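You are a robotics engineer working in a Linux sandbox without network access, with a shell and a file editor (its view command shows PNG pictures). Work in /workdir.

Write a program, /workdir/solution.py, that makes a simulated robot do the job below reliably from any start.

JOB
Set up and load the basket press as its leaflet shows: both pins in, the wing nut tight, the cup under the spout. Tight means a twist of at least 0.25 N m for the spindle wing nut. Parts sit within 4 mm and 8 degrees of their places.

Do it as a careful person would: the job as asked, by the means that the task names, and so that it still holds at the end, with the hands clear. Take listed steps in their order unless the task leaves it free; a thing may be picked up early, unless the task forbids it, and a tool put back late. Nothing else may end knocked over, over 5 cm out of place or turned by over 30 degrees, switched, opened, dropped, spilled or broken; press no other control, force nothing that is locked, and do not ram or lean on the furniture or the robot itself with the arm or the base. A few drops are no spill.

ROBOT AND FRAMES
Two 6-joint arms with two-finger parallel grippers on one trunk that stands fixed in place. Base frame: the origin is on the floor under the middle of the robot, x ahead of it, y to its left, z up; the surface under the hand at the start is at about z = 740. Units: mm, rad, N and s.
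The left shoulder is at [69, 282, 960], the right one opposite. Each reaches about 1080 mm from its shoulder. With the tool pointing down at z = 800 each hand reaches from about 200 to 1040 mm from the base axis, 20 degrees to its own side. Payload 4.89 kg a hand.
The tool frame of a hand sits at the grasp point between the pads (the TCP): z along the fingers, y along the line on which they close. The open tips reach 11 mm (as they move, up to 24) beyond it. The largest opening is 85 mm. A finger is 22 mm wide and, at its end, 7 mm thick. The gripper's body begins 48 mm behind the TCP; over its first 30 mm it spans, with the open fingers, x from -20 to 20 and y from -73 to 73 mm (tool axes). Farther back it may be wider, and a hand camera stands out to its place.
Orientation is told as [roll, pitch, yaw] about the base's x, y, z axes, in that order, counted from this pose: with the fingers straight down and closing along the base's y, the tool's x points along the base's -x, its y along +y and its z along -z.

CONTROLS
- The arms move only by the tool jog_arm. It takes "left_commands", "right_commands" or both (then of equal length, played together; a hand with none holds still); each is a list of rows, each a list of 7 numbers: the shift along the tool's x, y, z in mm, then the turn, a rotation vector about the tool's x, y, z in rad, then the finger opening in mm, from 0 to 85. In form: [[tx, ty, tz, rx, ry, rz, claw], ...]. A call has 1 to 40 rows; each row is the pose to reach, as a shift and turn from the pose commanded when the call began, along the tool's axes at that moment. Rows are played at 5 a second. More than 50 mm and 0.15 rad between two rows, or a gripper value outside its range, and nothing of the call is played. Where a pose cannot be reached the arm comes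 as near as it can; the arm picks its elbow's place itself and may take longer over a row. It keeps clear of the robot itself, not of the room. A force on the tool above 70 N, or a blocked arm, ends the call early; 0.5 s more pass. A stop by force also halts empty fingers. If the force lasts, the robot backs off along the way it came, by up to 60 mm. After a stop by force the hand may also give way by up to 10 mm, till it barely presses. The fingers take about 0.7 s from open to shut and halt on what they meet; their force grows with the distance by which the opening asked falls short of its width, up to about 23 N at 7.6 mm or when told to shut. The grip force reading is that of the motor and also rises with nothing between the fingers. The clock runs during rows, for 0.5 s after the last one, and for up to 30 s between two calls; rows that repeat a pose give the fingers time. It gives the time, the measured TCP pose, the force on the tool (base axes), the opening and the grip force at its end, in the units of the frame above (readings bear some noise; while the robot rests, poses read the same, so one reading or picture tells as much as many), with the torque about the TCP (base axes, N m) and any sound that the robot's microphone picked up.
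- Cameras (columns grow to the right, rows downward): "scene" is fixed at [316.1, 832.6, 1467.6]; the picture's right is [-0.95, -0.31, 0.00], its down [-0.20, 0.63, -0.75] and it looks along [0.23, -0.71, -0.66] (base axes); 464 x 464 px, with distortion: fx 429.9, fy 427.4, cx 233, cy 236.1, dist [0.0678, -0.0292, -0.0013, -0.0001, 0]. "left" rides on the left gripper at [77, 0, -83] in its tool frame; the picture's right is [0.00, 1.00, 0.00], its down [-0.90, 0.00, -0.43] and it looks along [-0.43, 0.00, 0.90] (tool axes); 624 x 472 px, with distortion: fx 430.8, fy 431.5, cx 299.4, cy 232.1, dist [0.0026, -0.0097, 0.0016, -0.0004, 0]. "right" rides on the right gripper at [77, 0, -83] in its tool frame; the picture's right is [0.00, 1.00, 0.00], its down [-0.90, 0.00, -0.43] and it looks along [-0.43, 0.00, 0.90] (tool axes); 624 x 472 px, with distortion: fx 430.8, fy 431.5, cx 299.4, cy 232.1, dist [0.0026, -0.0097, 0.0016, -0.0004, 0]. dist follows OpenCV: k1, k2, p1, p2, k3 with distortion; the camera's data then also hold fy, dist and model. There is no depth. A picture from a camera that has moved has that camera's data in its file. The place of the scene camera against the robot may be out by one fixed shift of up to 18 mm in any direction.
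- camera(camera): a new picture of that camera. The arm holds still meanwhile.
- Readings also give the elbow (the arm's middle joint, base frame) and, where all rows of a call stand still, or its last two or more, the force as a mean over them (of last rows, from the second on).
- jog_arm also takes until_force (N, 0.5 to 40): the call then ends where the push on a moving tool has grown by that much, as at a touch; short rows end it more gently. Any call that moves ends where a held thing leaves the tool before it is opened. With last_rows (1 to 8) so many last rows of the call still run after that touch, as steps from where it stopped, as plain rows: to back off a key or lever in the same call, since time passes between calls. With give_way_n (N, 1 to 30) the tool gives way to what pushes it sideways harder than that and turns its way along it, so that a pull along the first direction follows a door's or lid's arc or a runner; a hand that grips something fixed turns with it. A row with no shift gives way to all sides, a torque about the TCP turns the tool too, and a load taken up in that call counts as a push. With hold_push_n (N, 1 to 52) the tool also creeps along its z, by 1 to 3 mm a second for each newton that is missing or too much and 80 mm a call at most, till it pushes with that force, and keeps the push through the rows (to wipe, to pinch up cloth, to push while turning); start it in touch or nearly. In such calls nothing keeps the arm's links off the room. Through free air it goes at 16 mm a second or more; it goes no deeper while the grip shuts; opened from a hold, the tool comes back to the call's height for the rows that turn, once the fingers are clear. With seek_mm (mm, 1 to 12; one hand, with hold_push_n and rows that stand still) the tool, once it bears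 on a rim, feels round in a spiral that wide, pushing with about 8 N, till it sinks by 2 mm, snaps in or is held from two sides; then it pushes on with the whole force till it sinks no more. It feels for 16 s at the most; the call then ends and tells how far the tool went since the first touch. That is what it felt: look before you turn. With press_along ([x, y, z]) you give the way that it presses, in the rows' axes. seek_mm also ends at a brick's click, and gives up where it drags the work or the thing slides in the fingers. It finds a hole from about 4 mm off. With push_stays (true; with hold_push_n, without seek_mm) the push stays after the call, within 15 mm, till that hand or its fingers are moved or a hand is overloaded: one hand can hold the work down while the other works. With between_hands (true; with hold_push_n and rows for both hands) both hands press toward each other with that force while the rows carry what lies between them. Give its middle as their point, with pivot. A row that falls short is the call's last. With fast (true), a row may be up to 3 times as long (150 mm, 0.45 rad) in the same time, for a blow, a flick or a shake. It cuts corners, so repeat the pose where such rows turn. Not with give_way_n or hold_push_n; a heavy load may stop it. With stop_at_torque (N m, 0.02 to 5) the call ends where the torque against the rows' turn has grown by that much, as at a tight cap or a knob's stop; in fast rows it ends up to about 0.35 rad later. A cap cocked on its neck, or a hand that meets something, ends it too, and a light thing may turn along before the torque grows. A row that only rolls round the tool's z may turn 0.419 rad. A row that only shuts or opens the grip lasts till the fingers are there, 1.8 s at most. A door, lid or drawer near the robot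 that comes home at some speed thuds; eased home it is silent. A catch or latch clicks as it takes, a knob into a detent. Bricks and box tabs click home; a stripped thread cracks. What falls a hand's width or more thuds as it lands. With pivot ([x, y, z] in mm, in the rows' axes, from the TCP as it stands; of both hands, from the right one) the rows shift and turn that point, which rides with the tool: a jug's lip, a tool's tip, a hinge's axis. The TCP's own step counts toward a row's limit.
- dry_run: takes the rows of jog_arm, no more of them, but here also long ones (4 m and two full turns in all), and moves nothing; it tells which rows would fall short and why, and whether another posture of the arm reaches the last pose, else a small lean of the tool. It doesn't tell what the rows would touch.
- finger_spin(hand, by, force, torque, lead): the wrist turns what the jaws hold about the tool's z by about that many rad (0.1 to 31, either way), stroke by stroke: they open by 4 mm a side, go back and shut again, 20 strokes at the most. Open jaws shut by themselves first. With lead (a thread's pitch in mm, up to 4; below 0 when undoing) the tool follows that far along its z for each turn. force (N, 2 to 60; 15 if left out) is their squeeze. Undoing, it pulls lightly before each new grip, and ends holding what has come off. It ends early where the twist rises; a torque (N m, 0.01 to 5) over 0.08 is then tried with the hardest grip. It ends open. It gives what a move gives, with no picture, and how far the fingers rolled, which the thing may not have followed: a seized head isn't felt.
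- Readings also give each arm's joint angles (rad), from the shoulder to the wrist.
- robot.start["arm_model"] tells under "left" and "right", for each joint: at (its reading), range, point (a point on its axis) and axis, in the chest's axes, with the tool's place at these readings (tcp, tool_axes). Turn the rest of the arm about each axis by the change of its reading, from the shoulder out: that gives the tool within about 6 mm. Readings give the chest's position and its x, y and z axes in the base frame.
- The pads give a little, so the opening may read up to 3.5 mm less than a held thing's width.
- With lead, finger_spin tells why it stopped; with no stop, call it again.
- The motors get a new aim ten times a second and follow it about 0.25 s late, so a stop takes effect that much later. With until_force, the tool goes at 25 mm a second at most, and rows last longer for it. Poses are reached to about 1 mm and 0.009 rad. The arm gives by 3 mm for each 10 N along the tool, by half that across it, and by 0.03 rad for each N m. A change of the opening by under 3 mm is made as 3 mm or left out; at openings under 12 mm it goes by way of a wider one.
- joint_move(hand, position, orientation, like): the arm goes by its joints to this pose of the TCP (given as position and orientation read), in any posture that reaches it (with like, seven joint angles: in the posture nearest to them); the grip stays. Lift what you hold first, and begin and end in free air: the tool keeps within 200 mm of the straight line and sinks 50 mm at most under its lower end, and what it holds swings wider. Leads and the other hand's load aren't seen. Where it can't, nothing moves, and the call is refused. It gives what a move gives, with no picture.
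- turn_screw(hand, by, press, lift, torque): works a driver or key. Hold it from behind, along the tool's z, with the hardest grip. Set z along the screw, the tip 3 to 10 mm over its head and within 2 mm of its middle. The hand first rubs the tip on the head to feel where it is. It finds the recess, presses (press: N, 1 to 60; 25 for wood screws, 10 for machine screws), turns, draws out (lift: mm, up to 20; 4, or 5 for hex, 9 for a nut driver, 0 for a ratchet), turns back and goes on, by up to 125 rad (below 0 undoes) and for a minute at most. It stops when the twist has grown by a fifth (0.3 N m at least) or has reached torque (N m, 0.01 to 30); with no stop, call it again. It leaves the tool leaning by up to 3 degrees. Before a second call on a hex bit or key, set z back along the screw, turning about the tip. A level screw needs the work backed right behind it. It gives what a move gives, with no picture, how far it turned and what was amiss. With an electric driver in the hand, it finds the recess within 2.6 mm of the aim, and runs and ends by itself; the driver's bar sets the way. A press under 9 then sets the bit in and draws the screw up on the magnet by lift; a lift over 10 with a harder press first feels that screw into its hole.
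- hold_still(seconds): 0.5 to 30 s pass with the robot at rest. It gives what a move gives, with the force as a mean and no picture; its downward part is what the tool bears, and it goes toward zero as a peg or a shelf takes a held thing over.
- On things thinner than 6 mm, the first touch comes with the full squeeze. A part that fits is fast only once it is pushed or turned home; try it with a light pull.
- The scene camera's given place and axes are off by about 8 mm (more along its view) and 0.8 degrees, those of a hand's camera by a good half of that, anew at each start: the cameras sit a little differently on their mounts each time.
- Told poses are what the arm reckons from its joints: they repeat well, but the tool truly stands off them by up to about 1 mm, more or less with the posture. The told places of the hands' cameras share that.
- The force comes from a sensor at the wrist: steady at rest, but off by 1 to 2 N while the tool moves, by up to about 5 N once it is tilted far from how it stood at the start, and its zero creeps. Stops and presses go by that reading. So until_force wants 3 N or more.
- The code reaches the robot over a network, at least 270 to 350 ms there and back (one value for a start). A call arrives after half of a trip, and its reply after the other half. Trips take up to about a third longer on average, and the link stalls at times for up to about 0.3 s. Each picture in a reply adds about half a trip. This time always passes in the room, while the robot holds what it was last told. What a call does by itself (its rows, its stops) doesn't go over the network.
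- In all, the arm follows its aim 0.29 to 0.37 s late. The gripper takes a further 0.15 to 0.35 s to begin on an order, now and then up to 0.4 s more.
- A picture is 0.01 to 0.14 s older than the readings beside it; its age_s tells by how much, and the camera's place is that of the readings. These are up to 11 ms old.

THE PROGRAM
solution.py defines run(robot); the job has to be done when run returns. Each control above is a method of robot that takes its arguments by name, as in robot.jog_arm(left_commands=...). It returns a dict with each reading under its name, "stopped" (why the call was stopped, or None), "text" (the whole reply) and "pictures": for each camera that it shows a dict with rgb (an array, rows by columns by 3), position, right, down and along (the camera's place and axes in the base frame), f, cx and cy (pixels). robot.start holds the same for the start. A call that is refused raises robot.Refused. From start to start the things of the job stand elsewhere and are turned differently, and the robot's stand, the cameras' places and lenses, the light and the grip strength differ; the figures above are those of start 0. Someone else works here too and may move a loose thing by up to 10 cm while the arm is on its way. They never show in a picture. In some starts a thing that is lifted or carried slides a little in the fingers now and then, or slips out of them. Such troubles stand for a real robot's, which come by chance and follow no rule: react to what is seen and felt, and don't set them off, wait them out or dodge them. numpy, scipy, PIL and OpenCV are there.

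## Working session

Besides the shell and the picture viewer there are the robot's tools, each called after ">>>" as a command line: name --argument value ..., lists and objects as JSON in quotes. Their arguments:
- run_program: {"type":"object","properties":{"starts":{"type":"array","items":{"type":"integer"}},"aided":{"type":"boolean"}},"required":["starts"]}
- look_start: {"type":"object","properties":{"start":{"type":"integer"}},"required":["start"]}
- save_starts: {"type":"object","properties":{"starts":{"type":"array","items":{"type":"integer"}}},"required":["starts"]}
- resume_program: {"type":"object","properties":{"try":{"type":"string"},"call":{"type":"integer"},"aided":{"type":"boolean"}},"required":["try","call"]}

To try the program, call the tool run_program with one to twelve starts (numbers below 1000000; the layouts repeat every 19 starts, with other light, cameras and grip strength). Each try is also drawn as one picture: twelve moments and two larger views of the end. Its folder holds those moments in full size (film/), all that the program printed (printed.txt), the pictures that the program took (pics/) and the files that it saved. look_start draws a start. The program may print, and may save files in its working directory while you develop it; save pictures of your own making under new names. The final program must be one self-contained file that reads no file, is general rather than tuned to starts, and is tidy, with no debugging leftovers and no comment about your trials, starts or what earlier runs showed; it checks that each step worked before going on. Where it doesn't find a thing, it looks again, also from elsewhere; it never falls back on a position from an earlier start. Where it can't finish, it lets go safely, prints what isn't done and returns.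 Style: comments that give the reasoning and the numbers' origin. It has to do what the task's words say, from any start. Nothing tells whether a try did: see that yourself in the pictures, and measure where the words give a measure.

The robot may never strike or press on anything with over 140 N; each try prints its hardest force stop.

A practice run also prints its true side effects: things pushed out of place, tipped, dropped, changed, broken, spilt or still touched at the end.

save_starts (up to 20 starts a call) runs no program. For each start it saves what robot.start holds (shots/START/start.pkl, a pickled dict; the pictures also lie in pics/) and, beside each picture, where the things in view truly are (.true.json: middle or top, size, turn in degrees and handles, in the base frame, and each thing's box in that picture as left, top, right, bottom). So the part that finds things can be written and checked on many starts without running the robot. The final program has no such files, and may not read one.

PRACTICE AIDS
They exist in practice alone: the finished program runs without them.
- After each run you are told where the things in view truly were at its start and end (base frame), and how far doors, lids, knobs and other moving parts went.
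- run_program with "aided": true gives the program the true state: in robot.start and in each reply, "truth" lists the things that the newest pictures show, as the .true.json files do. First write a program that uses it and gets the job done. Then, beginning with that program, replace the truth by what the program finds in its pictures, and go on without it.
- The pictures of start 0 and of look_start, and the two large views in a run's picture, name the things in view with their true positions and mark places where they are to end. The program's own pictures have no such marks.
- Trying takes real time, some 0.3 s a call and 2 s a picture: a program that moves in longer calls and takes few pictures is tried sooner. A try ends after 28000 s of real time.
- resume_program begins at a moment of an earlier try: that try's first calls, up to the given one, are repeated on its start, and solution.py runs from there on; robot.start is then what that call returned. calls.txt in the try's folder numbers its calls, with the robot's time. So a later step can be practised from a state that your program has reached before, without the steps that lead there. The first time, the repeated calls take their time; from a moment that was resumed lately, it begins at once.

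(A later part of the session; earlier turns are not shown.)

>>> run_program --starts '[38,41,42,45,46,47,48,49,51,53,54]' --aided true

```text
start 38: the program ran to its end; ended at 950 s after 361 calls; force stops 0; side effects: none; picture: runs/016_start38/film.png
truly, at the start (base frame, mm): black-hooped basket half middle [758.0, 398.0, 776.0], turned -54.0 degrees; silver-hooped basket half middle [613.0, 275.0, 776.0], turned 85.0 degrees; basket pin middle [798.0, -199.0, 747.0], turned -80.0 degrees; mash bag middle [494.0, 273.0, 766.0], turned -139.0 degrees; half-moon board middle [517.0, -110.0, 747.0], turned -90.0 degrees; press block middle [364.0, 52.0, 753.0], turned 55.0 degrees; basket pin middle [496.0, -271.0, 747.0], turned 52.0 degrees; mash bag middle [405.0, 446.0, 766.0], turned 180.0 degrees; half-moon board middle [409.0, -186.0, 747.0], turned -22.0 degrees; press block middle [436.0, -92.0, 753.0], turned 141.0 degrees; thrust plate middle [603.0, -199.0, 751.0], turned -15.0 degrees; must cup middle [576.0, 452.0, 761.0], turned 137.0 degrees; spindle wing nut middle [638.0, -101.0, 752.0], turned -62.0 degrees; star nut middle [639.0, 525.0, 750.0], turned -90.0 degrees; thrust collar middle [577.0, 525.0, 744.0], turned -90.0 degrees; thrust collar middle [495.0, 525.0, 744.0], turned -90.0 degrees
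truly, at the end (base frame, mm): black-hooped basket half middle [661.0, 60.0, 842.0], turned -90.0 degrees; silver-hooped basket half middle [609.0, 60.0, 842.0], turned 90.0 degrees; basket pin middle [636.0, -17.0, 860.0], turned -142.0 degrees; mash bag middle [662.0, 61.0, 832.0], turned -93.0 degrees; half-moon board middle [610.0, 61.0, 865.0], turned 90.0 degrees; press block middle [635.0, 41.0, 885.0], turned -90.0 degrees; basket pin middle [635.0, 137.0, 860.0], turned -71.0 degrees; mash bag middle [609.0, 59.0, 832.0], turned 88.0 degrees; half-moon board middle [661.0, 61.0, 865.0], turned -88.0 degrees; press block middle [635.0, 79.0, 885.0], turned 90.0 degrees; thrust plate middle [635.0, 59.0, 909.0], turned -23.0 degrees; must cup middle [576.0, 452.0, 761.0], turned 137.0 degrees; spindle wing nut middle [635.0, 60.0, 933.0], turned -64.0 degrees; press leaflet middle [878.0, 63.0, 873.0], turned -89.0 degrees; pin block middle [715.0, -255.0, 751.0], turned -90.0 degrees; filter plate middle [475.0, 650.0, 746.0], turned -90.0 degrees
second block: the press block slipped out of the fingers
Traceback (most recent call last):
  File "solution.py", line 2037, in run
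    try: _run(robot)
         ~~~~^^^^^^^
  File "solution.py", line 1918, in run
    job.fill(place)
    ~~~~~~~~^^^^^^^
  File "solution.py", line 2030, in fill
    return _fill(job, place, *a)
  File "solution.py", line 1890, in fill
    if self.attempt(place):
       ~~~~~~~~~~~~^^^^^^^
  File "solution.py", line 1874, in attempt
    views = self.tighten(place) if place.thread else (
            ~~~~~~~~~~~~^^^^^^^
  File "solution.py", line 1861, in tighten
    tight = wrench.screw_down(seen)
  File "solution.py", line 1608, in screw_down
    arm.send([self.tool_at(self.level, roll) for roll in self.rolled(-np.pi / 2)])
    ~~~~~~~~^^^^^^^^^^^^^^^^^^^^^^^^^^^^^^^^^^^^^^^^^^^^^^^^^^^^^^^^^^^^^^^^^^^^^^
  File "solution.py", line 1019, in send
    rows.append([*map(float, step[:3, 3]), *map(float, turn_of(step)), self.asked_opening])
                                                       ~~~~~~~^^^^^^
  File "solution.py", line 52, in turn_of
    return Rotation.from_matrix(T[:3, :3]).as_rotvec()
           ~~~~~~~~~~~~~~~~~~~~^^^^^^^^^^^
  File "scipy/spatial/transform/_rotation.pyx", line 1143, in scipy.spatial.transform._rotation.Rotation.from_matrix
ValueError: Non-positive determinant (left-handed or null coordinate frame) in rotation matrix 0: [[ 0. -0. -0.]
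 [-0.  0.  0.]
 [-0.  0.  0.]].

start 41: the program ran to its end; ended at 1341 s after 561 calls; force stops 0; side effects: none; picture: runs/016_start41/film.png
truly, at the start (base frame, mm): black-hooped basket half middle [710.0, 289.0, 776.0], turned -89.0 degrees; silver-hooped basket half middle [533.0, 288.0, 776.0], turned 116.0 degrees; basket pin middle [835.0, -265.0, 747.0], turned -126.0 degrees; mash bag middle [409.0, 196.0, 766.0], turned 99.0 degrees; half-moon board middle [658.0, -96.0, 747.0], turned -35.0 degrees; press block middle [450.0, 78.0, 753.0], turned 0.0 degrees; basket pin middle [535.0, -111.0, 747.0], turned -167.0 degrees; mash bag middle [336.0, 462.0, 766.0], turned -68.0 degrees; half-moon board middle [414.0, -173.0, 747.0], turned 24.0 degrees; press block middle [419.0, -29.0, 753.0], turned -20.0 degrees; thrust plate middle [543.0, -199.0, 751.0], turned -107.0 degrees; must cup middle [561.0, 500.0, 761.0], turned 62.0 degrees; spindle wing nut middle [895.0, -112.0, 752.0], turned 87.0 degrees; pin block middle [715.0, -205.0, 751.0], turned -90.0 degrees
truly, at the end (base frame, mm): black-hooped basket half middle [661.0, 109.0, 842.0], turned -90.0 degrees; silver-hooped basket half middle [608.0, 109.0, 842.0], turned 90.0 degrees; mash bag middle [451.0, 461.0, 766.0], turned -90.0 degrees; half-moon board middle [658.0, -96.0, 747.0], turned -35.0 degrees; press block middle [450.0, 78.0, 753.0], turned 0.0 degrees; basket pin middle [635.0, 187.0, 860.0], turned -44.0 degrees; mash bag middle [659.0, 107.0, 832.0], turned -92.0 degrees; half-moon board middle [414.0, -173.0, 747.0], turned 24.0 degrees; press block middle [419.0, -29.0, 753.0], turned -20.0 degrees; thrust plate middle [543.0,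 -199.0, 751.0], turned -107.0 degrees; must cup middle [561.0, 500.0, 761.0], turned 62.0 degrees; siphon leaflet middle [571.0, -510.0, 873.0], turned 90.0 degrees; thrust collar middle [495.0, 575.0, 744.0], turned -90.0 degrees; filter plate middle [475.0, 700.0, 746.0], turned -90.0 degrees
front mash bag: the front mash bag does not go into its place
front mash bag: the mash bag is not between the pads
front mash bag: the front mash bag does not go into its place
front mash bag: the front mash bag does not go into its place
front mash bag: the front mash bag does not go into its place
front mash bag: the front mash bag does not go into its place
front mash bag: the front mash bag does not go into its place
front mash bag: the front mash bag does not go into its place
front mash bag: the front mash bag does not go into its place
front mash bag: the front mash bag does not go into its place
Stopped: the front mash bag did not get into its place
Not done: back mash bag, front mash bag, back board, front board, first block, second block, thrust plate, wing nut, cup

start 42: the program ran to its end; ended at 1018 s after 405 calls; force stops 0; side effects: none; picture: runs/016_start42/film.png
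truly, at the start (base frame, mm): black-hooped basket half middle [738.0, 351.0, 776.0], turned 48.0 degrees; silver-hooped basket half middle [591.0, 252.0, 776.0], turned 99.0 degrees; basket pin middle [500.0, -277.0, 747.0], turned -87.0 degrees; mash bag middle [461.0, 135.0, 766.0], turned -156.0 degrees; half-moon board middle [423.0, -69.0, 747.0], turned 12.0 degrees; press block middle [610.0, -208.0, 753.0], turned 152.0 degrees; basket pin middle [672.0, -194.0, 747.0], turned 16.0 degrees; mash bag middle [444.0, 391.0, 766.0], turned -133.0 degrees; half-moon board middle [456.0, -179.0, 747.0], turned 9.0 degrees; press block middle [399.0, 32.0, 753.0], turned -59.0 degrees; thrust plate middle [377.0, -310.0, 751.0], turned -170.0 degrees; must cup middle [554.0, 420.0, 761.0], turned 85.0 degrees; spindle wing nut middle [784.0, -416.0, 752.0], turned -174.0 degrees; star nut middle [639.0, 475.0, 750.0], turned -90.0 degrees; star nut middle [721.0, 475.0, 750.0], turned -90.0 degrees; thrust collar middle [577.0, 475.0, 744.0], turned -90.0 degrees
truly, at the end (base frame, mm): black-hooped basket half middle [661.0, 10.0, 842.0], turned -90.0 degrees; silver-hooped basket half middle [609.0, 11.0, 842.0], turned 90.0 degrees; basket pin middle [635.0, -67.0, 860.0], turned -135.0 degrees; half-moon board middle [659.0, 11.0, 865.0], turned -88.0 degrees; press block middle [635.0, 30.0, 885.0], turned -90.0 degrees; basket pin middle [635.0, 87.0, 860.0], turned -58.0 degrees; half-moon board middle [609.0, 11.0, 865.0], turned 91.0 degrees; press block middle [460.0, 21.0, 751.0], turned 58.0 degrees; thrust plate middle [377.0, -310.0, 751.0], turned -170.0 degrees; must cup middle [554.0, 420.0, 761.0], turned 85.0 degrees; spindle wing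 nut middle [784.0, -416.0, 752.0], turned -174.0 degrees; siphon leaflet middle [571.0, -610.0, 873.0], turned 90.0 degrees; filter plate middle [475.0, 600.0, 746.0], turned -90.0 degrees; thrust collar middle [495.0, 475.0, 744.0], turned -90.0 degrees; filter plate middle [557.0, 600.0, 746.0], turned -90.0 degrees
black-hooped half: the black-hooped half slipped out of the fingers
second pin: the second pin does not go into its place
front mash bag: the front mash bag does not go into its place
front mash bag: the mash bag does not lie in the fingers as it should
front mash bag: the mash bag slipped out of the fingers
first block: the press block slipped out of the fingers
Stopped: a press block was not found
Not done: second block, thrust plate, wing nut, cup

start 45: the program ran to its end; ended at 1052 s after 388 calls; force stops 0; side effects: none; picture: runs/016_start45/film.png
truly, at the start (base frame, mm): black-hooped basket half middle [663.0, 368.0, 776.0], turned -15.0 degrees; silver-hooped basket half middle [592.0, 210.0, 776.0], turned 138.0 degrees; basket pin middle [704.0, -344.0, 747.0], turned 171.0 degrees; mash bag middle [417.0, 171.0, 766.0], turned -60.0 degrees; half-moon board middle [412.0, -15.0, 747.0], turned 74.0 degrees; press block middle [806.0, -353.0, 753.0], turned -108.0 degrees; basket pin middle [559.0, -142.0, 747.0], turned -86.0 degrees; mash bag middle [410.0, 327.0, 766.0], turned -85.0 degrees; half-moon board middle [368.0, -205.0, 747.0], turned 146.0 degrees; press block middle [571.0, -287.0, 753.0], turned -55.0 degrees; thrust plate middle [687.0, -82.0, 751.0], turned -134.0 degrees; must cup middle [521.0, 357.0, 761.0], turned 38.0 degrees; spindle wing nut middle [822.0, -233.0, 752.0],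 turned -143.0 degrees; pin block middle [715.0, -255.0, 751.0], turned -90.0 degrees
truly, at the end (base frame, mm): black-hooped basket half middle [661.0, 60.0, 842.0], turned -90.0 degrees; silver-hooped basket half middle [608.0, 60.0, 842.0], turned 90.0 degrees; basket pin middle [635.0, 137.0, 860.0], turned 18.0 degrees; mash bag middle [608.0, 63.0, 832.0], turned 88.0 degrees; half-moon board middle [660.0, 61.0, 865.0], turned -90.0 degrees; press block middle [634.0, 79.0, 885.0], turned 90.0 degrees; basket pin middle [635.0, -17.0, 860.0], turned 149.0 degrees; mash bag middle [659.0, 60.0, 832.0], turned -90.0 degrees; half-moon board middle [609.0, 61.0, 865.0], turned 89.0 degrees; press block middle [635.0, 40.0, 885.0], turned -90.0 degrees; thrust plate middle [635.0, 60.0, 909.0], turned -136.0 degrees; must cup middle [521.0, 357.0, 761.0], turned 38.0 degrees; siphon leaflet middle [575.0, -578.0, 873.0], turned 90.0 degrees; filter plate middle [475.0, 650.0, 746.0], turned -90.0 degrees; thrust collar middle [495.0, 525.0, 744.0], turned -90.0 degrees
second pin: the second pin does not go into its place
Stopped: row 1 steps farther than a row can; nothing moved
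Not done: wing nut, cup

start 46: the program ran to its end; ended at 1027 s after 393 calls; force stops 0; side effects: none; picture: runs/016_start46/film.png
truly, at the start (base frame, mm): black-hooped basket half middle [718.0, 295.0, 776.0], turned -92.0 degrees; silver-hooped basket half middle [567.0, 341.0, 776.0], turned -95.0 degrees; basket pin middle [712.0, -60.0, 747.0], turned 119.0 degrees; mash bag middle [430.0, 347.0, 766.0], turned -137.0 degrees; half-moon board middle [431.0, 238.0, 747.0], turned -9.0 degrees; press block middle [454.0, 41.0, 753.0], turned -10.0 degrees; basket pin middle [758.0, -293.0, 747.0], turned 91.0 degrees; mash bag middle [392.0, 509.0, 766.0], turned -4.0 degrees; half-moon board middle [322.0, -73.0, 747.0], turned 86.0 degrees; press block middle [824.0, -301.0, 753.0], turned 169.0 degrees; thrust plate middle [380.0, 65.0, 751.0], turned -89.0 degrees; must cup middle [643.0, 480.0, 761.0], turned -109.0 degrees; spindle wing nut middle [597.0, -148.0, 752.0], turned 109.0 degrees; siphon leaflet middle [571.0, -510.0, 873.0], turned 90.0 degrees; pin block middle [715.0, -205.0, 751.0], turned -90.0 degrees; cork ring middle [870.0, -385.0, 749.0], turned -90.0 degrees
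truly, at the end (base frame, mm): black-hooped basket half middle [662.0, 110.0, 842.0], turned -90.0 degrees; silver-hooped basket half middle [609.0, 110.0, 842.0], turned 90.0 degrees; basket pin middle [635.0, 187.0, 860.0], turned -29.0 degrees; mash bag middle [609.0, 111.0, 832.0], turned 89.0 degrees; half-moon board middle [609.0, 113.0, 865.0], turned 89.0 degrees; press block middle [634.0, 90.0, 885.0], turned 90.0 degrees; basket pin middle [636.0, 33.0, 860.0], turned 114.0 degrees; half-moon board middle [660.0, 111.0, 865.0], turned -89.0 degrees; press block middle [634.0, 129.0, 885.0], turned 90.0 degrees; thrust plate middle [635.0, 109.0, 909.0], turned -88.0 degrees; spindle wing nut middle [635.0, 110.0, 933.0], turned -110.0 degrees; press leaflet middle [870.0, 76.0, 873.0], turned -90.0 degrees; pin block middle [715.0, -205.0, 751.0], turned -90.0 degrees; siphon leaflet middle [571.0, -510.0, 873.0], turned 90.0 degrees
back board: the half-moon board slipped out of the fingers
Traceback (most recent call last):
  File "solution.py", line 2037, in run
    try: _run(robot)
         ~~~~^^^^^^^
  File "solution.py", line 1918, in run
    job.fill(place)
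    ~~~~~~~~^^^^^^^
  File "solution.py", line 2030, in fill
    return _fill(job, place, *a)
  File "solution.py", line 1890, in fill
    if self.attempt(place):
       ~~~~~~~~~~~~^^^^^^^
  File "solution.py", line 1874, in attempt
    views = self.tighten(place) if place.thread else (
            ~~~~~~~~~~~~^^^^^^^
  File "solution.py", line 1861, in tighten
    tight = wrench.screw_down(seen)
  File "solution.py", line 1608, in screw_down
    arm.send([self.tool_at(self.level, roll) for roll in self.rolled(-np.pi / 2)])
    ~~~~~~~~^^^^^^^^^^^^^^^^^^^^^^^^^^^^^^^^^^^^^^^^^^^^^^^^^^^^^^^^^^^^^^^^^^^^^^
  File "solution.py", line 1017, in send
    if rows and np.linalg.norm(turn_of(step)) > 3.1416:  # a rotation vector wraps at pi
                               ~~~~~~~^^^^^^
  File "solution.py", line 52, in turn_of
    return Rotation.from_matrix(T[:3, :3]).as_rotvec()
           ~~~~~~~~~~~~~~~~~~~~^^^^^^^^^^^
  File "scipy/spatial/transform/_rotation.pyx", line 1143, in scipy.spatial.transform._rotation.Rotation.from_matrix
ValueError: Non-positive determinant (left-handed or null coordinate frame) in rotation matrix 0: [[0. 0. 0.]
 [0. 0. 0.]
 [0. 0. 0.]].

start 47: the program ran to its end; ended at 444 s after 155 calls; force stops 1, the hardest at 428 N; side effects: none; picture: runs/016_start47/film.png
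truly, at the start (base frame, mm): black-hooped basket half middle [698.0, 323.0, 776.0], turned -91.0 degrees; silver-hooped basket half middle [364.0, 429.0, 776.0], turned -40.0 degrees; basket pin middle [537.0, -16.0, 747.0], turned 78.0 degrees; mash bag middle [579.0, 302.0, 766.0], turned -120.0 degrees; half-moon board middle [426.0, 259.0, 747.0], turned -58.0 degrees; press block middle [396.0, -11.0, 753.0], turned -120.0 degrees; basket pin middle [818.0, -183.0, 747.0], turned -49.0 degrees; mash bag middle [540.0, 466.0, 766.0], turned -94.0 degrees; half-moon board middle [600.0, -190.0, 747.0], turned 26.0 degrees; press block middle [650.0, -95.0, 753.0], turned -108.0 degrees; thrust plate middle [807.0, -293.0, 751.0], turned -126.0 degrees; must cup middle [759.0, 465.0, 761.0], turned -94.0 degrees; spindle wing nut middle [500.0, -113.0, 752.0], turned -179.0 degrees; pin block middle [715.0, -205.0, 751.0], turned -90.0 degrees; siphon leaflet middle [571.0, -510.0, 873.0], turned 90.0 degrees
truly, at the end (base frame, mm): black-hooped basket half middle [663.0, 109.0, 842.0], turned -92.0 degrees; silver-hooped basket half middle [612.0, 110.0, 842.0], turned 87.0 degrees; basket pin middle [634.0, 33.0, 860.0], turned 89.0 degrees; mash bag middle [579.0, 302.0, 766.0], turned -120.0 degrees; half-moon board middle [426.0, 259.0, 747.0], turned -58.0 degrees; press block middle [396.0, -11.0, 753.0], turned -120.0 degrees; mash bag middle [540.0, 466.0, 766.0], turned -94.0 degrees; half-moon board middle [600.0, -190.0, 747.0], turned 26.0 degrees; press block middle [658.0, -133.0, 753.0], turned -106.0 degrees; thrust plate middle [807.0, -293.0, 751.0], turned -126.0 degrees; must cup middle [759.0, 465.0, 761.0], turned -94.0 degrees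; spindle wing nut middle [500.0, -113.0, 752.0], turned -179.0 degrees; siphon leaflet middle [571.0, -510.0, 873.0], turned 90.0 degrees; thrust collar middle [495.0, 575.0, 744.0], turned -90.0 degrees; filter plate middle [475.0, 700.0, 746.0], turned -90.0 degrees
first pin: the pin is not between the pads
Stopped: no grasp brings the second pin to its place
Not done: second pin, back mash bag, front mash bag, back board, front board, first block, second block, thrust plate, wing nut, cup

start 48: the program ran to its end; ended at 1286 s after 465 calls; force stops 0; side effects: none; picture: runs/016_start48/film.png
truly, at the start (base frame, mm): black-hooped basket half middle [741.0, 208.0, 776.0], turned -87.0 degrees; silver-hooped basket half middle [628.0, 230.0, 776.0], turned 73.0 degrees; basket pin middle [728.0, -156.0, 747.0], turned 53.0 degrees; mash bag middle [468.0, 227.0, 766.0], turned -24.0 degrees; half-moon board middle [462.0, 68.0, 747.0], turned -86.0 degrees; press block middle [779.0, -203.0, 753.0], turned -1.0 degrees; basket pin middle [693.0, -257.0, 747.0], turned 59.0 degrees; mash bag middle [639.0, 384.0, 766.0], turned 16.0 degrees; half-moon board middle [475.0, -288.0, 747.0], turned 54.0 degrees; press block middle [637.0, -185.0, 753.0], turned -111.0 degrees; thrust plate middle [604.0, -283.0, 751.0], turned -141.0 degrees; must cup middle [869.0, 293.0, 761.0], turned -10.0 degrees; spindle wing nut middle [910.0, -322.0, 752.0], turned -10.0 degrees; thrust collar middle [545.0, 475.0, 744.0], turned -90.0 degrees; thrust collar middle [627.0, 475.0, 744.0], turned -90.0 degrees
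truly, at the end (base frame, mm): black-hooped basket half middle [711.0, 10.0, 842.0], turned -90.0 degrees; silver-hooped basket half middle [659.0, 10.0, 842.0], turned 90.0 degrees; basket pin middle [685.0, -67.0, 860.0], turned 137.0 degrees; mash bag middle [660.0, 12.0, 832.0], turned 89.0 degrees; half-moon board middle [659.0, 12.0, 865.0], turned 90.0 degrees; press block middle [685.0, -10.0, 885.0], turned 90.0 degrees; basket pin middle [685.0, 87.0, 860.0], turned -56.0 degrees; mash bag middle [710.0, 11.0, 832.0], turned -92.0 degrees; half-moon board middle [710.0, 12.0, 865.0], turned -89.0 degrees; press block middle [684.0, 29.0, 885.0], turned 90.0 degrees; thrust plate middle [685.0, 11.0, 909.0], turned -147.0 degrees; must cup middle [869.0, 293.0, 761.0], turned -10.0 degrees; spindle wing nut middle [685.0, 10.0, 934.0], turned -66.0 degrees; siphon leaflet middle [624.0, -609.0, 873.0], turned 89.0 degrees
second pin: the second pin does not go into its place
second pin: the pin slipped out of the fingers
second pin: the second pin does not go into its place
thrust plate: the thrust plate is not between the pads
Stopped: row 1 steps farther than a row can; nothing moved
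Not done: wing nut, cup

start 49: the program ran to its end; ended at 1120 s after 453 calls; force stops 0; side effects: none; picture: runs/016_start49/film.png
truly, at the start (base frame, mm): black-hooped basket half middle [704.0, 268.0, 776.0], turned -81.0 degrees; silver-hooped basket half middle [551.0, 241.0, 776.0], turned -170.0 degrees; basket pin middle [632.0, -127.0, 747.0], turned 138.0 degrees; mash bag middle [486.0, 116.0, 766.0], turned -82.0 degrees; half-moon board middle [517.0, -24.0, 747.0], turned 142.0 degrees; press block middle [772.0, -97.0, 753.0], turned 176.0 degrees; basket pin middle [590.0, -207.0, 747.0], turned -128.0 degrees; mash bag middle [554.0, 366.0, 766.0], turned 124.0 degrees; half-moon board middle [434.0, -181.0, 747.0], turned 59.0 degrees; press block middle [870.0, -234.0, 753.0], turned 174.0 degrees; thrust plate middle [910.0, -322.0, 751.0], turned 178.0 degrees; must cup middle [831.0, 381.0, 761.0], turned 87.0 degrees; spindle wing nut middle [718.0, -245.0, 752.0], turned -34.0 degrees; thrust collar middle [595.0, 525.0, 744.0], turned -90.0 degrees
truly, at the end (base frame, mm): black-hooped basket half middle [761.0, 60.0, 842.0], turned -90.0 degrees; silver-hooped basket half middle [709.0, 59.0, 842.0], turned 90.0 degrees; basket pin middle [735.0, 136.0, 860.0], turned -16.0 degrees; mash bag middle [709.0, 60.0, 832.0], turned 89.0 degrees; half-moon board middle [762.0, 58.0, 865.0], turned -93.0 degrees; press block middle [735.0, 79.0, 885.0], turned 90.0 degrees; basket pin middle [735.0, -17.0, 860.0], turned -158.0 degrees; mash bag middle [759.0, 59.0, 832.0], turned -91.0 degrees; half-moon board middle [708.0, 58.0, 865.0], turned 91.0 degrees; press block middle [736.0, 41.0, 885.0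], turned -90.0 degrees; thrust plate middle [736.0, 59.0, 909.0], turned 177.0 degrees; must cup middle [831.0, 381.0, 761.0], turned 87.0 degrees; spindle wing nut middle [735.0, 60.0, 934.0], turned -110.0 degrees
front mash bag: the front mash bag does not go into its place
front mash bag: the front mash bag does not go into its place
Stopped: row 1 steps farther than a row can; nothing moved
Not done: wing nut, cup

start 51: the program ran to its end; ended at 1194 s after 422 calls; force stops 1, the hardest at 281 N; side effects: none; picture: runs/016_start51/film.png
truly, at the start (base frame, mm): black-hooped basket half middle [751.0, 342.0, 776.0], turned -86.0 degrees; silver-hooped basket half middle [589.0, 288.0, 776.0], turned 67.0 degrees; basket pin middle [889.0, -233.0, 747.0], turned 23.0 degrees; mash bag middle [478.0, 73.0, 766.0], turned -56.0 degrees; half-moon board middle [620.0, -24.0, 747.0], turned 31.0 degrees; press block middle [482.0, -103.0, 753.0], turned -18.0 degrees; basket pin middle [831.0, -272.0, 747.0], turned -166.0 degrees; mash bag middle [428.0, 247.0, 766.0], turned -41.0 degrees; half-moon board middle [634.0, -230.0, 747.0], turned 25.0 degrees; press block middle [594.0, -136.0, 753.0], turned -93.0 degrees; thrust plate middle [860.0, -113.0, 751.0], turned 120.0 degrees; must cup middle [707.0, 517.0, 761.0], turned -85.0 degrees; spindle wing nut middle [746.0, -73.0, 752.0], turned 72.0 degrees; siphon leaflet middle [621.0, -510.0, 873.0], turned 90.0 degrees; pin block middle [765.0, -205.0, 751.0], turned -90.0 degrees
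truly, at the end (base frame, mm): black-hooped basket half middle [709.0, 128.0, 842.0], turned -47.0 degrees; silver-hooped basket half middle [671.0, 93.0, 842.0], turned 133.0 degrees; basket pin middle [369.0, 20.0, 747.0], turned 135.0 degrees; mash bag middle [478.0, 73.0, 766.0], turned -56.0 degrees; half-moon board middle [666.0, -68.0, 747.0], turned 31.0 degrees; press block middle [482.0, -103.0, 753.0], turned -18.0 degrees; basket pin middle [743.0, 54.0, 860.0], turned 151.0 degrees; mash bag middle [428.0, 247.0, 766.0], turned -41.0 degrees; half-moon board middle [634.0, -230.0, 747.0], turned 25.0 degrees; press block middle [638.0, -175.0, 753.0], turned -92.0 degrees; thrust plate middle [860.0, -113.0, 751.0], turned 120.0 degrees; must cup middle [707.0, 517.0, 761.0], turned -85.0 degrees; spindle wing nut middle [761.0, -86.0, 752.0], turned 71.0 degrees; siphon leaflet middle [621.0, -510.0, 873.0], turned 90.0 degrees; thrust collar middle [545.0, 575.0, 744.0], turned -90.0 degrees; filter plate middle [525.0, 700.0, 746.0], turned -90.0 degrees
first pin: the pin cannot be set down as it is held
first pin: the first pin is not seen in its place
first pin: a pose lies out of reach
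first pin: the first pin does not go into its place
first pin: the pin cannot be set down as it is held
first pin: the first pin does not go into its place
first pin: the first pin does not go into its place
first pin: the first pin does not go into its place
first pin: the first pin does not go into its place
Stopped: the first pin did not get into its place
Not done: first pin, second pin, back mash bag, front mash bag, back board, front board, first block, second block, thrust plate, wing nut, cup

start 53: the program ran to its end; ended at 953 s after 360 calls; force stops 0; side effects: none; picture: runs/016_start53/film.png
truly, at the start (base frame, mm): black-hooped basket half middle [719.0, 270.0, 776.0], turned -99.0 degrees; silver-hooped basket half middle [610.0, 237.0, 776.0], turned 98.0 degrees; basket pin middle [614.0, -147.0, 747.0], turned 51.0 degrees; mash bag middle [410.0, 0.0, 766.0], turned -125.0 degrees; half-moon board middle [491.0, -151.0, 747.0], turned -91.0 degrees; press block middle [442.0, -265.0, 753.0], turned 36.0 degrees; basket pin middle [709.0, -143.0, 747.0], turned 46.0 degrees; mash bag middle [354.0, 201.0, 766.0], turned 57.0 degrees; half-moon board middle [616.0, -344.0, 747.0], turned 177.0 degrees; press block middle [323.0, -256.0, 753.0], turned -130.0 degrees; thrust plate middle [608.0, -251.0, 751.0], turned -5.0 degrees; must cup middle [520.0, 410.0, 761.0], turned 82.0 degrees; spindle wing nut middle [724.0, -200.0, 752.0], turned -10.0 degrees; pin block middle [715.0, -305.0, 751.0], turned -90.0 degrees; press leaflet middle [879.0, 24.0, 873.0], turned -90.0 degrees
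truly, at the end (base frame, mm): black-hooped basket half middle [661.0, 10.0, 842.0], turned -90.0 degrees; silver-hooped basket half middle [609.0, 11.0, 842.0], turned 90.0 degrees; basket pin middle [635.0, -67.0, 860.0], turned -150.0 degrees; mash bag middle [612.0, 10.0, 832.0], turned 88.0 degrees; half-moon board middle [660.0, 11.0, 865.0], turned -90.0 degrees; press block middle [635.0, 30.0, 885.0], turned -90.0 degrees; basket pin middle [635.0, 87.0, 860.0], turned -52.0 degrees; half-moon board middle [610.0, 11.0, 865.0], turned 90.0 degrees; press block middle [634.0, -10.0, 885.0], turned -90.0 degrees; thrust plate middle [635.0, 10.0, 909.0], turned -6.0 degrees; must cup middle [520.0, 410.0, 761.0], turned 82.0 degrees; spindle wing nut middle [635.0, 10.0, 934.0], turned -64.0 degrees; siphon leaflet middle [571.0, -610.0, 873.0], turned 90.0 degrees; filter plate middle [475.0, 600.0, 746.0], turned -90.0 degrees; thrust collar middle [495.0, 475.0, 744.0], turned -90.0 degrees; filter plate middle [557.0, 600.0, 746.0], turned -90.0 degrees
second pin: the pin cannot be set down as it is held
front board: the half-moon board slipped out of the fingers
Stopped: row 1 steps farther than a row can; nothing moved
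Not done: wing nut, cup

start 54: the program ran to its end; ended at 1033 s after 403 calls; force stops 0; side effects: none; picture: runs/016_start54/film.png
truly, at the start (base frame, mm): black-hooped basket half middle [754.0, 337.0, 776.0], turned -91.0 degrees; silver-hooped basket half middle [612.0, 234.0, 776.0], turned 58.0 degrees; basket pin middle [545.0, -119.0, 747.0], turned 24.0 degrees; mash bag middle [415.0, 150.0, 766.0], turned 23.0 degrees; half-moon board middle [426.0, -41.0, 747.0], turned 91.0 degrees; press block middle [735.0, -101.0, 753.0], turned 20.0 degrees; basket pin middle [476.0, -153.0, 747.0], turned -57.0 degrees; mash bag middle [523.0, 411.0, 766.0], turned 103.0 degrees; half-moon board middle [459.0, -249.0, 747.0], turned -112.0 degrees; press block middle [619.0, -152.0, 753.0], turned -87.0 degrees; thrust plate middle [573.0, -246.0, 751.0], turned -73.0 degrees; must cup middle [666.0, 438.0, 761.0], turned 82.0 degrees; spindle wing nut middle [875.0, -273.0, 752.0], turned 94.0 degrees; pin block middle [765.0, -255.0, 751.0], turned -90.0 degrees
truly, at the end (base frame, mm): black-hooped basket half middle [711.0, 60.0, 842.0], turned -90.0 degrees; silver-hooped basket half middle [658.0, 59.0, 842.0], turned 90.0 degrees; basket pin middle [685.0, 137.0, 860.0], turned -50.0 degrees; half-moon board middle [710.0, 62.0, 865.0], turned -89.0 degrees; press block middle [685.0, 79.0, 885.0], turned -90.0 degrees; basket pin middle [685.0, -18.0, 860.0], turned 26.0 degrees; mash bag middle [657.0, 61.0, 832.0], turned 90.0 degrees; half-moon board middle [660.0, 61.0, 865.0], turned 90.0 degrees; press block middle [684.0, 40.0, 885.0], turned 90.0 degrees; thrust plate middle [685.0, 60.0, 909.0],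 turned -69.0 degrees; must cup middle [666.0, 438.0, 761.0], turned 82.0 degrees; spindle wing nut middle [685.0, 60.0, 933.0], turned -67.0 degrees; siphon leaflet middle [621.0, -560.0, 873.0], turned 90.0 degrees; filter plate middle [525.0, 650.0, 746.0], turned -90.0 degrees
first pin: the pin is not where it had been
front mash bag: the front mash bag does not go into its place
Stopped: row 1 steps farther than a row can; nothing moved
Not done: wing nut, cup
```

```bash
cd /workdir; ls runs/016_start47 | grep -v fit_; grep -n -A60 "===== 2" runs/016_start47/trace.txt | cut -c1-260
```

```text
calls.txt
film
film.png
log.pkl
pics
printed.txt
solution.py
state0.pkl
state1.pkl
state2.pkl
state3.pkl
trace.txt
62:[89 259s] ===== 2 first pin real 581s
63-[89 259s] choose first pin: at [ 819. -183. 747.] right w14 cost 0.18 lean 20 G [-21.49 0. 14.33] [147.45 0. 103.24] direct True (1.1s)
64-[94 277s] fit pin 2v sup 0.47 moved [ 0.6 0.55 -0.26] [-1.04 1.24 -0.29]
65-[94 277s] see_again [ 819.27 -182.45 746.86] ERR [ 1.3 0.6 -0.1] TRUE [818.0, -183.0, 747.0] yaw -49.0 tilt 90 (0.1s)
66-[99 289s] PRINT first pin: the pin is not between the pads
67-[105 305s] find mash bag [((0.11), ([582., 24., 766.])), ((0.04), ([ 999., -350., 766.])), ((0.01), ([ 995., -412., 766.]))]
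68-[105 305s] find thrust plate [((0.57), ([ 807., -293., 751.]))]
69-[105 305s] find pin [((0.61), ([ 764., -160., 747.])), ((0.18), ([ 855., -378., 747.])), ((0.17), ([ 892., -414., 747.]))]
70-[105 305s] find pin block [((0.64), ([ 715., -205., 751.])), ((0.2), ([ 733., -232., 751.])), ((0.18), ([ 865., -398., 751.]))]
71-[105 305s] review [ 819.27 -182.45 746.86] (3.4s)
72-[105 305s] choose first pin: at [537. -15. 747.] left w14 cost 0.18 lean 20 G [-21.49 0. 14.33] [ 0. 110. 0.] direct False (3.7s)
73-[110 328s] fit pin 2v sup 0.60 moved [ 0.45 3.09 -0.27] [0.06 0.26 2.41]
74-[110 328s] see_again [537.05 -11.53 747.14] ERR [0.1 4.5 0.1] TRUE [537.0, -16.0, 747.0] yaw 78.0 tilt 90 (0.1s)
75-[115 339s] fit pin 1v sup 0.64 moved [-0.01 -0.38 -0. ] [-0.07 -0.05 0.07]
76-[115 339s] fit pin 1v sup 0.66 moved [ 0.18 -0.39 -0.64] [-0.42 -1.05 -0.12]
77-[115 339s] see_hold [536.37 -11.67 836.78] slide [ 0.39 -0.21 0.55] [0.46 0.1 0.17] ERR [-0.6 0.3 0.8] TRUE [537.0, -12.0, 836.0] yaw 80.0 tilt 90 (0.1s)
78-[115 339s] take opening 14.0 squeeze 33.5 force [-0.4 1.1 -0.9] (0.5s)
79-[117 342s] fit pin 1v sup 0.63 moved [ 0.11 0.19 -0.03] [ 0.04 -0.21 -0.22]
80-[117 342s] fit pin 1v sup 0.63 moved [ 0.23 0.21 -0.19] [ 0.03 -1.87 -0.38]
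81-[117 342s] see_hold [ 409.9 -140.14 827.58] slide [ 0.37 -0.11 0.5 ] [ 0.34 -0.11 0.37] ERR [-0.1 -0.1 -0.4] TRUE [410.0, -140.0, 828.0] yaw 91.0 tilt 90 (0.1s)
82-[119 349s] jog_arm left 9 {'until_force': 4} [ 432.1 -140.6 768. ] F [0.3 1.4 1.6] T [-0.24 0.01 0.09] op 14.0 33.9 stopped in row 9 (left hand): the force on the tool changed by as much
83-[119 349s] touch_down -0.21 force [0.3 1.4 1.6] (0.0s)
84-[121 353s] choose first pin: at [ 410. -140. 747.] left w14 cost 0.33 lean 27 G [-21.52 0. 16.07] [153.48 0. 94.05] direct True (0.9s)
85-[125 364s] fit pin 2v sup 0.57 moved [0.08 0.9 0.31] [-0. -0.14 0.59]
86-[125 364s] see_again [ 410.08 -139.1 747.43] ERR [ 0.1 -0.1 0.4] TRUE [410.0, -139.0, 747.0] yaw 91.0 tilt 90 (0.1s)
87-[130 375s] fit pin 1v sup 0.72 moved [-0.03 -1.03 0.14] [0.12 1.1 1.07]
88-[130 375s] fit pin 1v sup 0.70 moved [-0.1 -0.97 0.12] [-0.27 1.35 1.56]
89-[130 375s] see_hold [ 409.59 -139.87 837.72] slide [ 0.2 0.47 -0.12] [-0.35 -1.13 -1.1 ] ERR [0.6 0.1 0.7] TRUE [409.0, -140.0, 837.0] yaw 92.0 tilt 90 (0.1s)
90-[130 375s] take opening 14.0 squeeze 34.4 force [-0.1 1.5 0.3] (0.3s)
91-[132 380s] fit pin 1v sup 0.67 moved [-0.61 -0.44 -0.37] [ 0.08 0.43 -0.12]
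92-[132 380s] fit pin 1v sup 0.69 moved [-0.18 -0.14 -1.63] [-0.13 0.6 -0.2 ]
93-[132 380s] see_hold [635.5 32.07 977.86] slide [-0.29 0.63 -0.56] [-0.34 -1.46 -0.79] ERR [-0.5 0.1 0.9] TRUE [636.0, 32.0, 977.0] yaw 95.0 tilt 0 (0.1s)
94-[132 380s] fit press 1v sup 0.75 moved [ 0.15 -0.04 0.01] [ 0. 0. -0.]
95-[132 380s] fit press 1v sup 0.75 moved [ 0.15 -0.04 0.01] [ 0. 0. -0.]
96-[132 380s] fit black-hooped half 1v sup 0.71 moved [ 0.3 0.13 -0.25] [ 0.01 0.01 -0.11]
97-[132 380s] fit black-hooped half 1v sup 0.70 moved [ 0.47 0.3 -0.58] [ 0.27 -0.1 -0.05]
98-[132 380s] measure black-hooped half [ 0.69 1.63 -0.15] [-0.12 0.1 -0.16] err 1.8mm 0.2deg ERR [ 0. 1.2 -0.8] TRUE [662.0, 111.0, 842.0] yaw -90.0 tilt 0 (0.3s)
99-[132 380s] fit press 1v sup 0.75 moved [ 0.16 -0.04 0.01] [ 0. 0. -0.]
100-[132 380s] fit silver-hooped half 1v sup 0.90 moved [ 0.24 0.13 -0.11] [-0.08 0.01 -0.06]
101-[132 380s] fit silver-hooped half 1v sup 0.90 moved [ 0.29 0.21 -0.27] [-0.08 -0.05 -0.06]
102-[132 380s] measure silver-hooped half [-1.15 -1.27 -0.12] [0. 0.04 0.33] err 1.6mm 0.3deg ERR [ 0.2 0.6 -0.7] TRUE [610.0, 111.0, 842.0] yaw 90.0 tilt 0 (0.2s)
103-[135 387s] fit pin 1v sup 0.67 moved [-0.08 -0.23 -0.1 ] [ 0.08 0.11 -0.07]
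104-[135 387s] fit pin 1v sup 0.69 moved [ 0.31 -0.01 -1.73] [ 0.53 -0.67 -0.25]
105-[135 387s] see_hold [635.49 34.1 897.3 ] slide [-0.44 0.81 -0.68] [-0.35 -1.51 -0.64] ERR [-0.5 0.1 0.3] TRUE [636.0, 34.0, 897.0] yaw 96.0 tilt 1 (0.1s)
106-[135 387s] fit press 1v sup 0.71 moved [ 0.3 -0.08 -0.06] [ 0. 0. -0.]
107-[135 387s] fit press 1v sup 0.71 moved [ 0.3 -0.08 -0.06] [ 0. 0. -0.]
108-[135 387s] fit black-hooped half 1v sup 0.68 moved [ 0.34 0.09 -0.08] [0.08 0.03 0.07]
109-[135 387s] fit black-hooped half 1v sup 0.68 moved [ 0.43 0.2 -0.21] [ 0.18 -0.04 0.07]
110-[135 387s] measure black-hooped half [ 0.71 1.82 -0.15] [-0.04 0.13 -0.08] err 2.0mm 0.2deg ERR [ 0.1 1.3 -0.8] TRUE [662.0, 111.0, 842.0] yaw -90.0 tilt 0 (0.3s)
111-[135 387s] fit press 1v sup 0.72 moved [ 0.3 -0.08 -0.06] [0. 0. 0.]
112-[135 387s] fit silver-hooped half 1v sup 0.82 moved [ 0.28 0.06 -0.08] [0.03 0.12 0. ]
113-[135 387s] fit silver-hooped half 1v sup 0.82 moved [ 0.28 0.08 -0.11] [0.04 0.14 0. ]
114-[135 387s] measure silver-hooped half [-1.05 -1.44 -0.19] [-0.03 -0.08 0.33] err 1.7mm 0.3deg ERR [ 0.2 0.8 -0.7] TRUE [610.0, 111.0, 842.0] yaw 90.0 tilt 0 (0.3s)
115-[137 392s] jog_arm left 33 {'until_force': 7} [618.2 24.6 915. ] F [-2. -2.1 0. ] T [ 0.17 -0.35 0.22] op 14.0 34.2 stopped in row 9 (left hand): the force on the tool changed by as much
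116-[137 392s] thread_pin False left 32.8 force [-2. -2.1 0. ] (0.0s)
117-[137 392s] seat first pin False (0.0s)
118-[140 396s] fit pin 1v sup 0.70 moved [-0.08 -0.06 -0.06] [ 0.26 -0.03 -0.08]
119-[140 396s] fit pin 1v sup 0.70 moved [ 0.03 0.02 -0.31] [ 0.32 -0.03 -0.14]
120-[140 396s] see_hold [635.96 33.61 978.6 ] slide [-0.62 0.88 -0.78] [-0.33 -1.34 -0.42] ERR [-0. -0.4 0.6] TRUE [636.0, 34.0, 978.0] yaw 96.0 tilt 1 (0.1s)
121-[140 396s] fit press 1v sup 0.73 moved [ 0.24 -0.28 -0.01] [ 0. 0. -0.]
122-[140 396s] fit press 1v sup 0.73 moved [ 0.24 -0.28 -0.01] [ 0. 0. -0.]
```

```bash
cd /workdir; grep -n -A110 "===== 2" runs/016_start51/trace.txt | grep -v "fit " | cut -c1-260
```

```text
62:[89 279s] ===== 2 first pin real 577s
63-[89 279s] choose first pin: at [ 833. -271. 747.] right w14 cost 0.33 lean 27 G [-21.52 0. 16.07] [153.48 0. 94.05] direct True (0.9s)
65-[94 295s] see_again [ 831.64 -271.48 746.87] ERR [ 0.6 0.5 -0.1] TRUE [831.0, -272.0, 747.0] yaw -166.0 tilt 90 (0.1s)
68-[99 306s] see_hold [ 832.79 -270.93 836.39] slide [0.79 1.17 1.09] [-0.35 -0.72 0.03] ERR [ 1.8 1.1 -0.6] TRUE [831.0, -272.0, 837.0] yaw -168.0 tilt 90 (0.1s)
69-[99 306s] take opening 13.6 squeeze 26.7 force [ 0.4 -0.1 -3.4] (0.4s)
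72-[101 310s] see_hold [686.14 31.85 978.59] slide [0.9 1.32 0.85] [-0.43 -2.37 -0.1 ] ERR [ 1.1 -0.1 -0.4] TRUE [685.0, 32.0, 979.0] yaw -170.0 tilt 1 (0.1s)
77-[101 310s] measure black-hooped half [ 0.5 1.44 -0.17] [-0.07 -0.04 -0.21] err 1.5mm 0.2deg ERR [ 1.5 0.8 -0.8] TRUE [711.0, 111.0, 842.0] yaw -90.0 tilt 0 (0.3s)
81-[101 310s] measure silver-hooped half [-0.17 -0.68 0.16] [-0.09 -0.04 0.34] err 0.5mm 0.4deg ERR [ 1. 0.8 -0.5] TRUE [659.0, 110.0, 842.0] yaw 90.0 tilt 0 (0.3s)
82-[102 313s] PRINT first pin: the pin cannot be set down as it is held
85-[104 319s] see_hold [369.86 19.95 825.84] slide [0.77 0.94 0.74] [-0.39 -2.4 -0.29] ERR [0.9 1. 0.8] TRUE [369.0, 19.0, 825.0] yaw -135.0 tilt 90 (0.1s)
86-[106 326s] jog_arm right 9 {'until_force': 4} [353.8 35.1 770.2] F [-0.3 0.2 -1.4] T [-0.09 -0.08 0.03] op 13.6 27.0 stopped in row 9 (right hand): the force on the tool changed by as muc
87-[106 326s] touch_down 0.48 force [-0.3 0.2 -1.4] (0.0s)
88-[108 330s] put_aside (0.2s)
89-[108 330s] choose first pin: at [370. 20. 747.] left w14 cost 0.18 lean 20 G [-21.49 0. 14.33] [147.45 0. 103.24] direct True (1.0s)
91-[113 347s] see_again [370.69 18.59 746.95] ERR [ 0.7 -0.4 -0. ] TRUE [370.0, 19.0, 747.0] yaw -135.0 tilt 90 (0.1s)
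94-[118 357s] see_hold [370.62 18.37 836.94] slide [ 0.25 -0.38 0.35] [-0.32 -1.51 -0.29] ERR [ 0.6 0.4 -0.1] TRUE [370.0, 18.0, 837.0] yaw -134.0 tilt 90 (0.1s)
95-[118 357s] take opening 13.6 squeeze 27.3 force [ 0. 1.1 -1. ] (0.4s)
98-[120 364s] see_hold [685.63 32.62 979.66] slide [-0.61 0.54 -0.4 ] [-0.47 -1.73 0.04] ERR [-0.4 0.6 -0.3] TRUE [686.0, 32.0, 980.0] yaw 111.0 tilt 2 (0.1s)
103-[120 364s] measure black-hooped half [ 0.53 1.02 -0.19] [-0.14 -0.16 -0.12] err 1.1mm 0.2deg ERR [ 1.4 0.5 -0.8] TRUE [711.0, 111.0, 842.0] yaw -90.0 tilt 0 (0.3s)
107-[120 364s] measure silver-hooped half [-0.23 -0.64 0.02] [-0.03 -0.05 0.46] err 0.5mm 0.5deg ERR [ 1.1 0.8 -0.6] TRUE [659.0, 110.0, 842.0] yaw 90.0 tilt 0 (0.2s)
110-[123 370s] see_hold [686.22 33.29 896.97] slide [-0.7 0.76 -0.33] [-0.51 -1.2 0.24] ERR [ 0.2 0.3 -0. ] TRUE [686.0, 33.0, 897.0] yaw 111.0 tilt 2 (0.1s)
115-[123 370s] measure black-hooped half [ 0.6 1.33 -0.15] [ 0.02 -0.09 -0.11] err 1.4mm 0.1deg ERR [ 1.5 0.7 -0.8] TRUE [711.0, 111.0, 842.0] yaw -90.0 tilt 0 (0.4s)
119-[123 370s] measure silver-hooped half [-0.33 -0.7 -0.02] [-0.01 -0.03 0.39] err 0.6mm 0.4deg ERR [ 1.2 0.9 -0.7] TRUE [659.0, 110.0, 842.0] yaw 90.0 tilt 0 (0.3s)
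120-[125 381s] jog_arm left 32 {'until_force': 7} [666.5 21.4 881.9] F [-0.6 1.7 1.9] T [-0.09 0.12 -0.2 ] op 13.6 27.0 stopped in row 32 (left hand): the force on the tool changed by as muc
121-[125 381s] thread_pin True left 1.4 force [-0.6 1.7 1.9] (0.0s)
122-[125 381s] seat first pin True (0.0s)
123-[128 387s] jog_arm left 6 {} [644.4 4.9 956.1] F [20.5 -1.5 19.6] T [ 0.31 2.6 -0.26] op 84.0 0.0 stopped in row 4 (left hand): the arm was blocked (arm near the robot'
124-[129 388s] jog_arm left 6 {} [686.4 4.7 989.8] F [ 8.2 -0.5 -13. ] T [-0.18 -0.98 -0.38] op 83.2 0.2 stopped in row 1 (left hand): the force on the tool passed its limit a
125-[131 395s] jog_arm left 21 {} [850.4 -51.6 830.8] F [-0.7 -0.1 2. ] T [-0.12 0.07 -0.16] op 84.8 0.1 stopped in row 3 (left hand): the arm was blocked (forearm on somethin
126-[132 396s] jog_arm left 17 {} [854.5 -55.5 838.3] F [-1. -1.5 2.7] T [-0.18 0.13 -0.04] op 84.8 0.0 stopped in row 3 (left hand): the arm was blocked; the commanded pose
130-[134 404s] measure first pin [ 0.07 -4.04 -0.97] [ 1.89 -0.35 30.01] err 3.9mm 1.9deg ERR [-56.9 -24.4 -1.8] TRUE [743.0, 54.0, 860.0] yaw 151.0 tilt 0 (0.2s)
134-[138 414s] measure first pin [ 0.08 -4.49 -0.89] [ 1.91 -0.34 30.04] err 4.3mm 1.9deg ERR [-56.9 -24.9 -1.7] TRUE [743.0, 54.0, 860.0] yaw 151.0 tilt 0 (0.4s)
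135-[138 414s] sits first pin False (0.9s)
136-[138 414s] choose first pin: at [686. 29. 858.] left w14 cost 0.93 lean 46 G [-19.76 0. 20.16] [166.3 0. 68.88] direct True (1.3s)
140-[143 430s] PRINT first pin: the first pin is not seen in its place
141-[149 446s] find half-moon board [((0.78), ([668., -67., 747.])), ((0.17), ([630., -20., 747.])), ((0.16), ([ 648., -109., 747.]))]
142-[149 446s] find wing nut [((0.72), ([763., -86., 751.])), ((0.21), ([557., 69., 751.])), ((0.19), ([566., 50., 751.]))]
143-[149 446s] find pin [((0.15), ([ 633., -191., 747.])), ((0.13), ([709., -75., 747.])), ((0.11), ([708., 251., 747.]))]
144-[149 446s] review [686.1 29.14 858.32] (3.7s)
145-[149 446s] choose first pin: at [ 890. -232. 747.] right w14 cost 0.18 lean 20 G [-21.49 0. 14.33] [147.45 0. 103.24] direct True (0.3s)
147-[154 467s] see_again [ 890.92 -232.34 746.74] ERR [ 1.9 0.7 -0.3] TRUE [889.0, -233.0, 747.0] yaw 23.0 tilt 90 (0.1s)
150-[159 478s] see_hold [ 891.08 -231.2 836.48] slide [ 0.15 -0.51 -0.1 ] [-0.01 -0.36 0.06] ERR [ 1.1 0.8 -0.5] TRUE [890.0, -232.0, 837.0] yaw 21.0 tilt 90 (0.1s)
151-[159 478s] take opening 14.1 squeeze 26.6 force [-0.1 0. 0.5] (0.4s)
152-[159 478s] PRINT first pin: a pose lies out of reach
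155-[161 486s] see_hold [372. -20.34 825.8 ] slide [ 0.26 1.24 -0.14] [-0.35 -0.97 -0.54] ERR [ 1. 0.7 -0.2] TRUE [371.0, -21.0, 826.0] yaw -179.0 tilt 92 (0.1s)
156-[163 493s] jog_arm right 9 {'until_force': 4} [368.8 1.1 768.8] F [ 0.7 -0.2 -0.8] T [-0.02 0.11 -0.03] op 14.1 26.8 stopped in row 9 (right hand): the force on the tool changed by as muc
157-[163 493s] touch_down 0.16 force [ 0.7 -0.2 -0.8] (0.0s)
158-[165 497s] put_aside (0.2s)
159-[165 497s] choose first pin: at [370. -20. 747.] left w14 cost 0.33 lean 27 G [-21.52 0. 16.07] [153.48 0. 94.05] direct True (1.1s)
161-[170 514s] see_again [369.5 -21.14 746.81] ERR [ 1.5 -0.1 -0.2] TRUE [368.0, -21.0, 747.0] yaw -180.0 tilt 90 (0.1s)
164-[175 525s] see_hold [369.71 -20.9 836.46] slide [ 0.96 -0.05 0.38] [-0.34 -1.62 0.03] ERR [ 0.7 -0.9 -0.5] TRUE [369.0, -20.0, 837.0] yaw 179.0 tilt 90 (0.1s)
165-[175 525s] take opening 13.6 squeeze 26.6 force [ 0.8 1.9 -1.8] (0.5s)
168-[177 530s] see_hold [685.65 33.2 973.17] slide [-3.41 -0.01 2.65] [-1.55 -4.06 -0.58] ERR [ 1.6 0.2 -3.8] TRUE [684.0, 33.0, 977.0] yaw 126.0 tilt 1 (0.1s)
```

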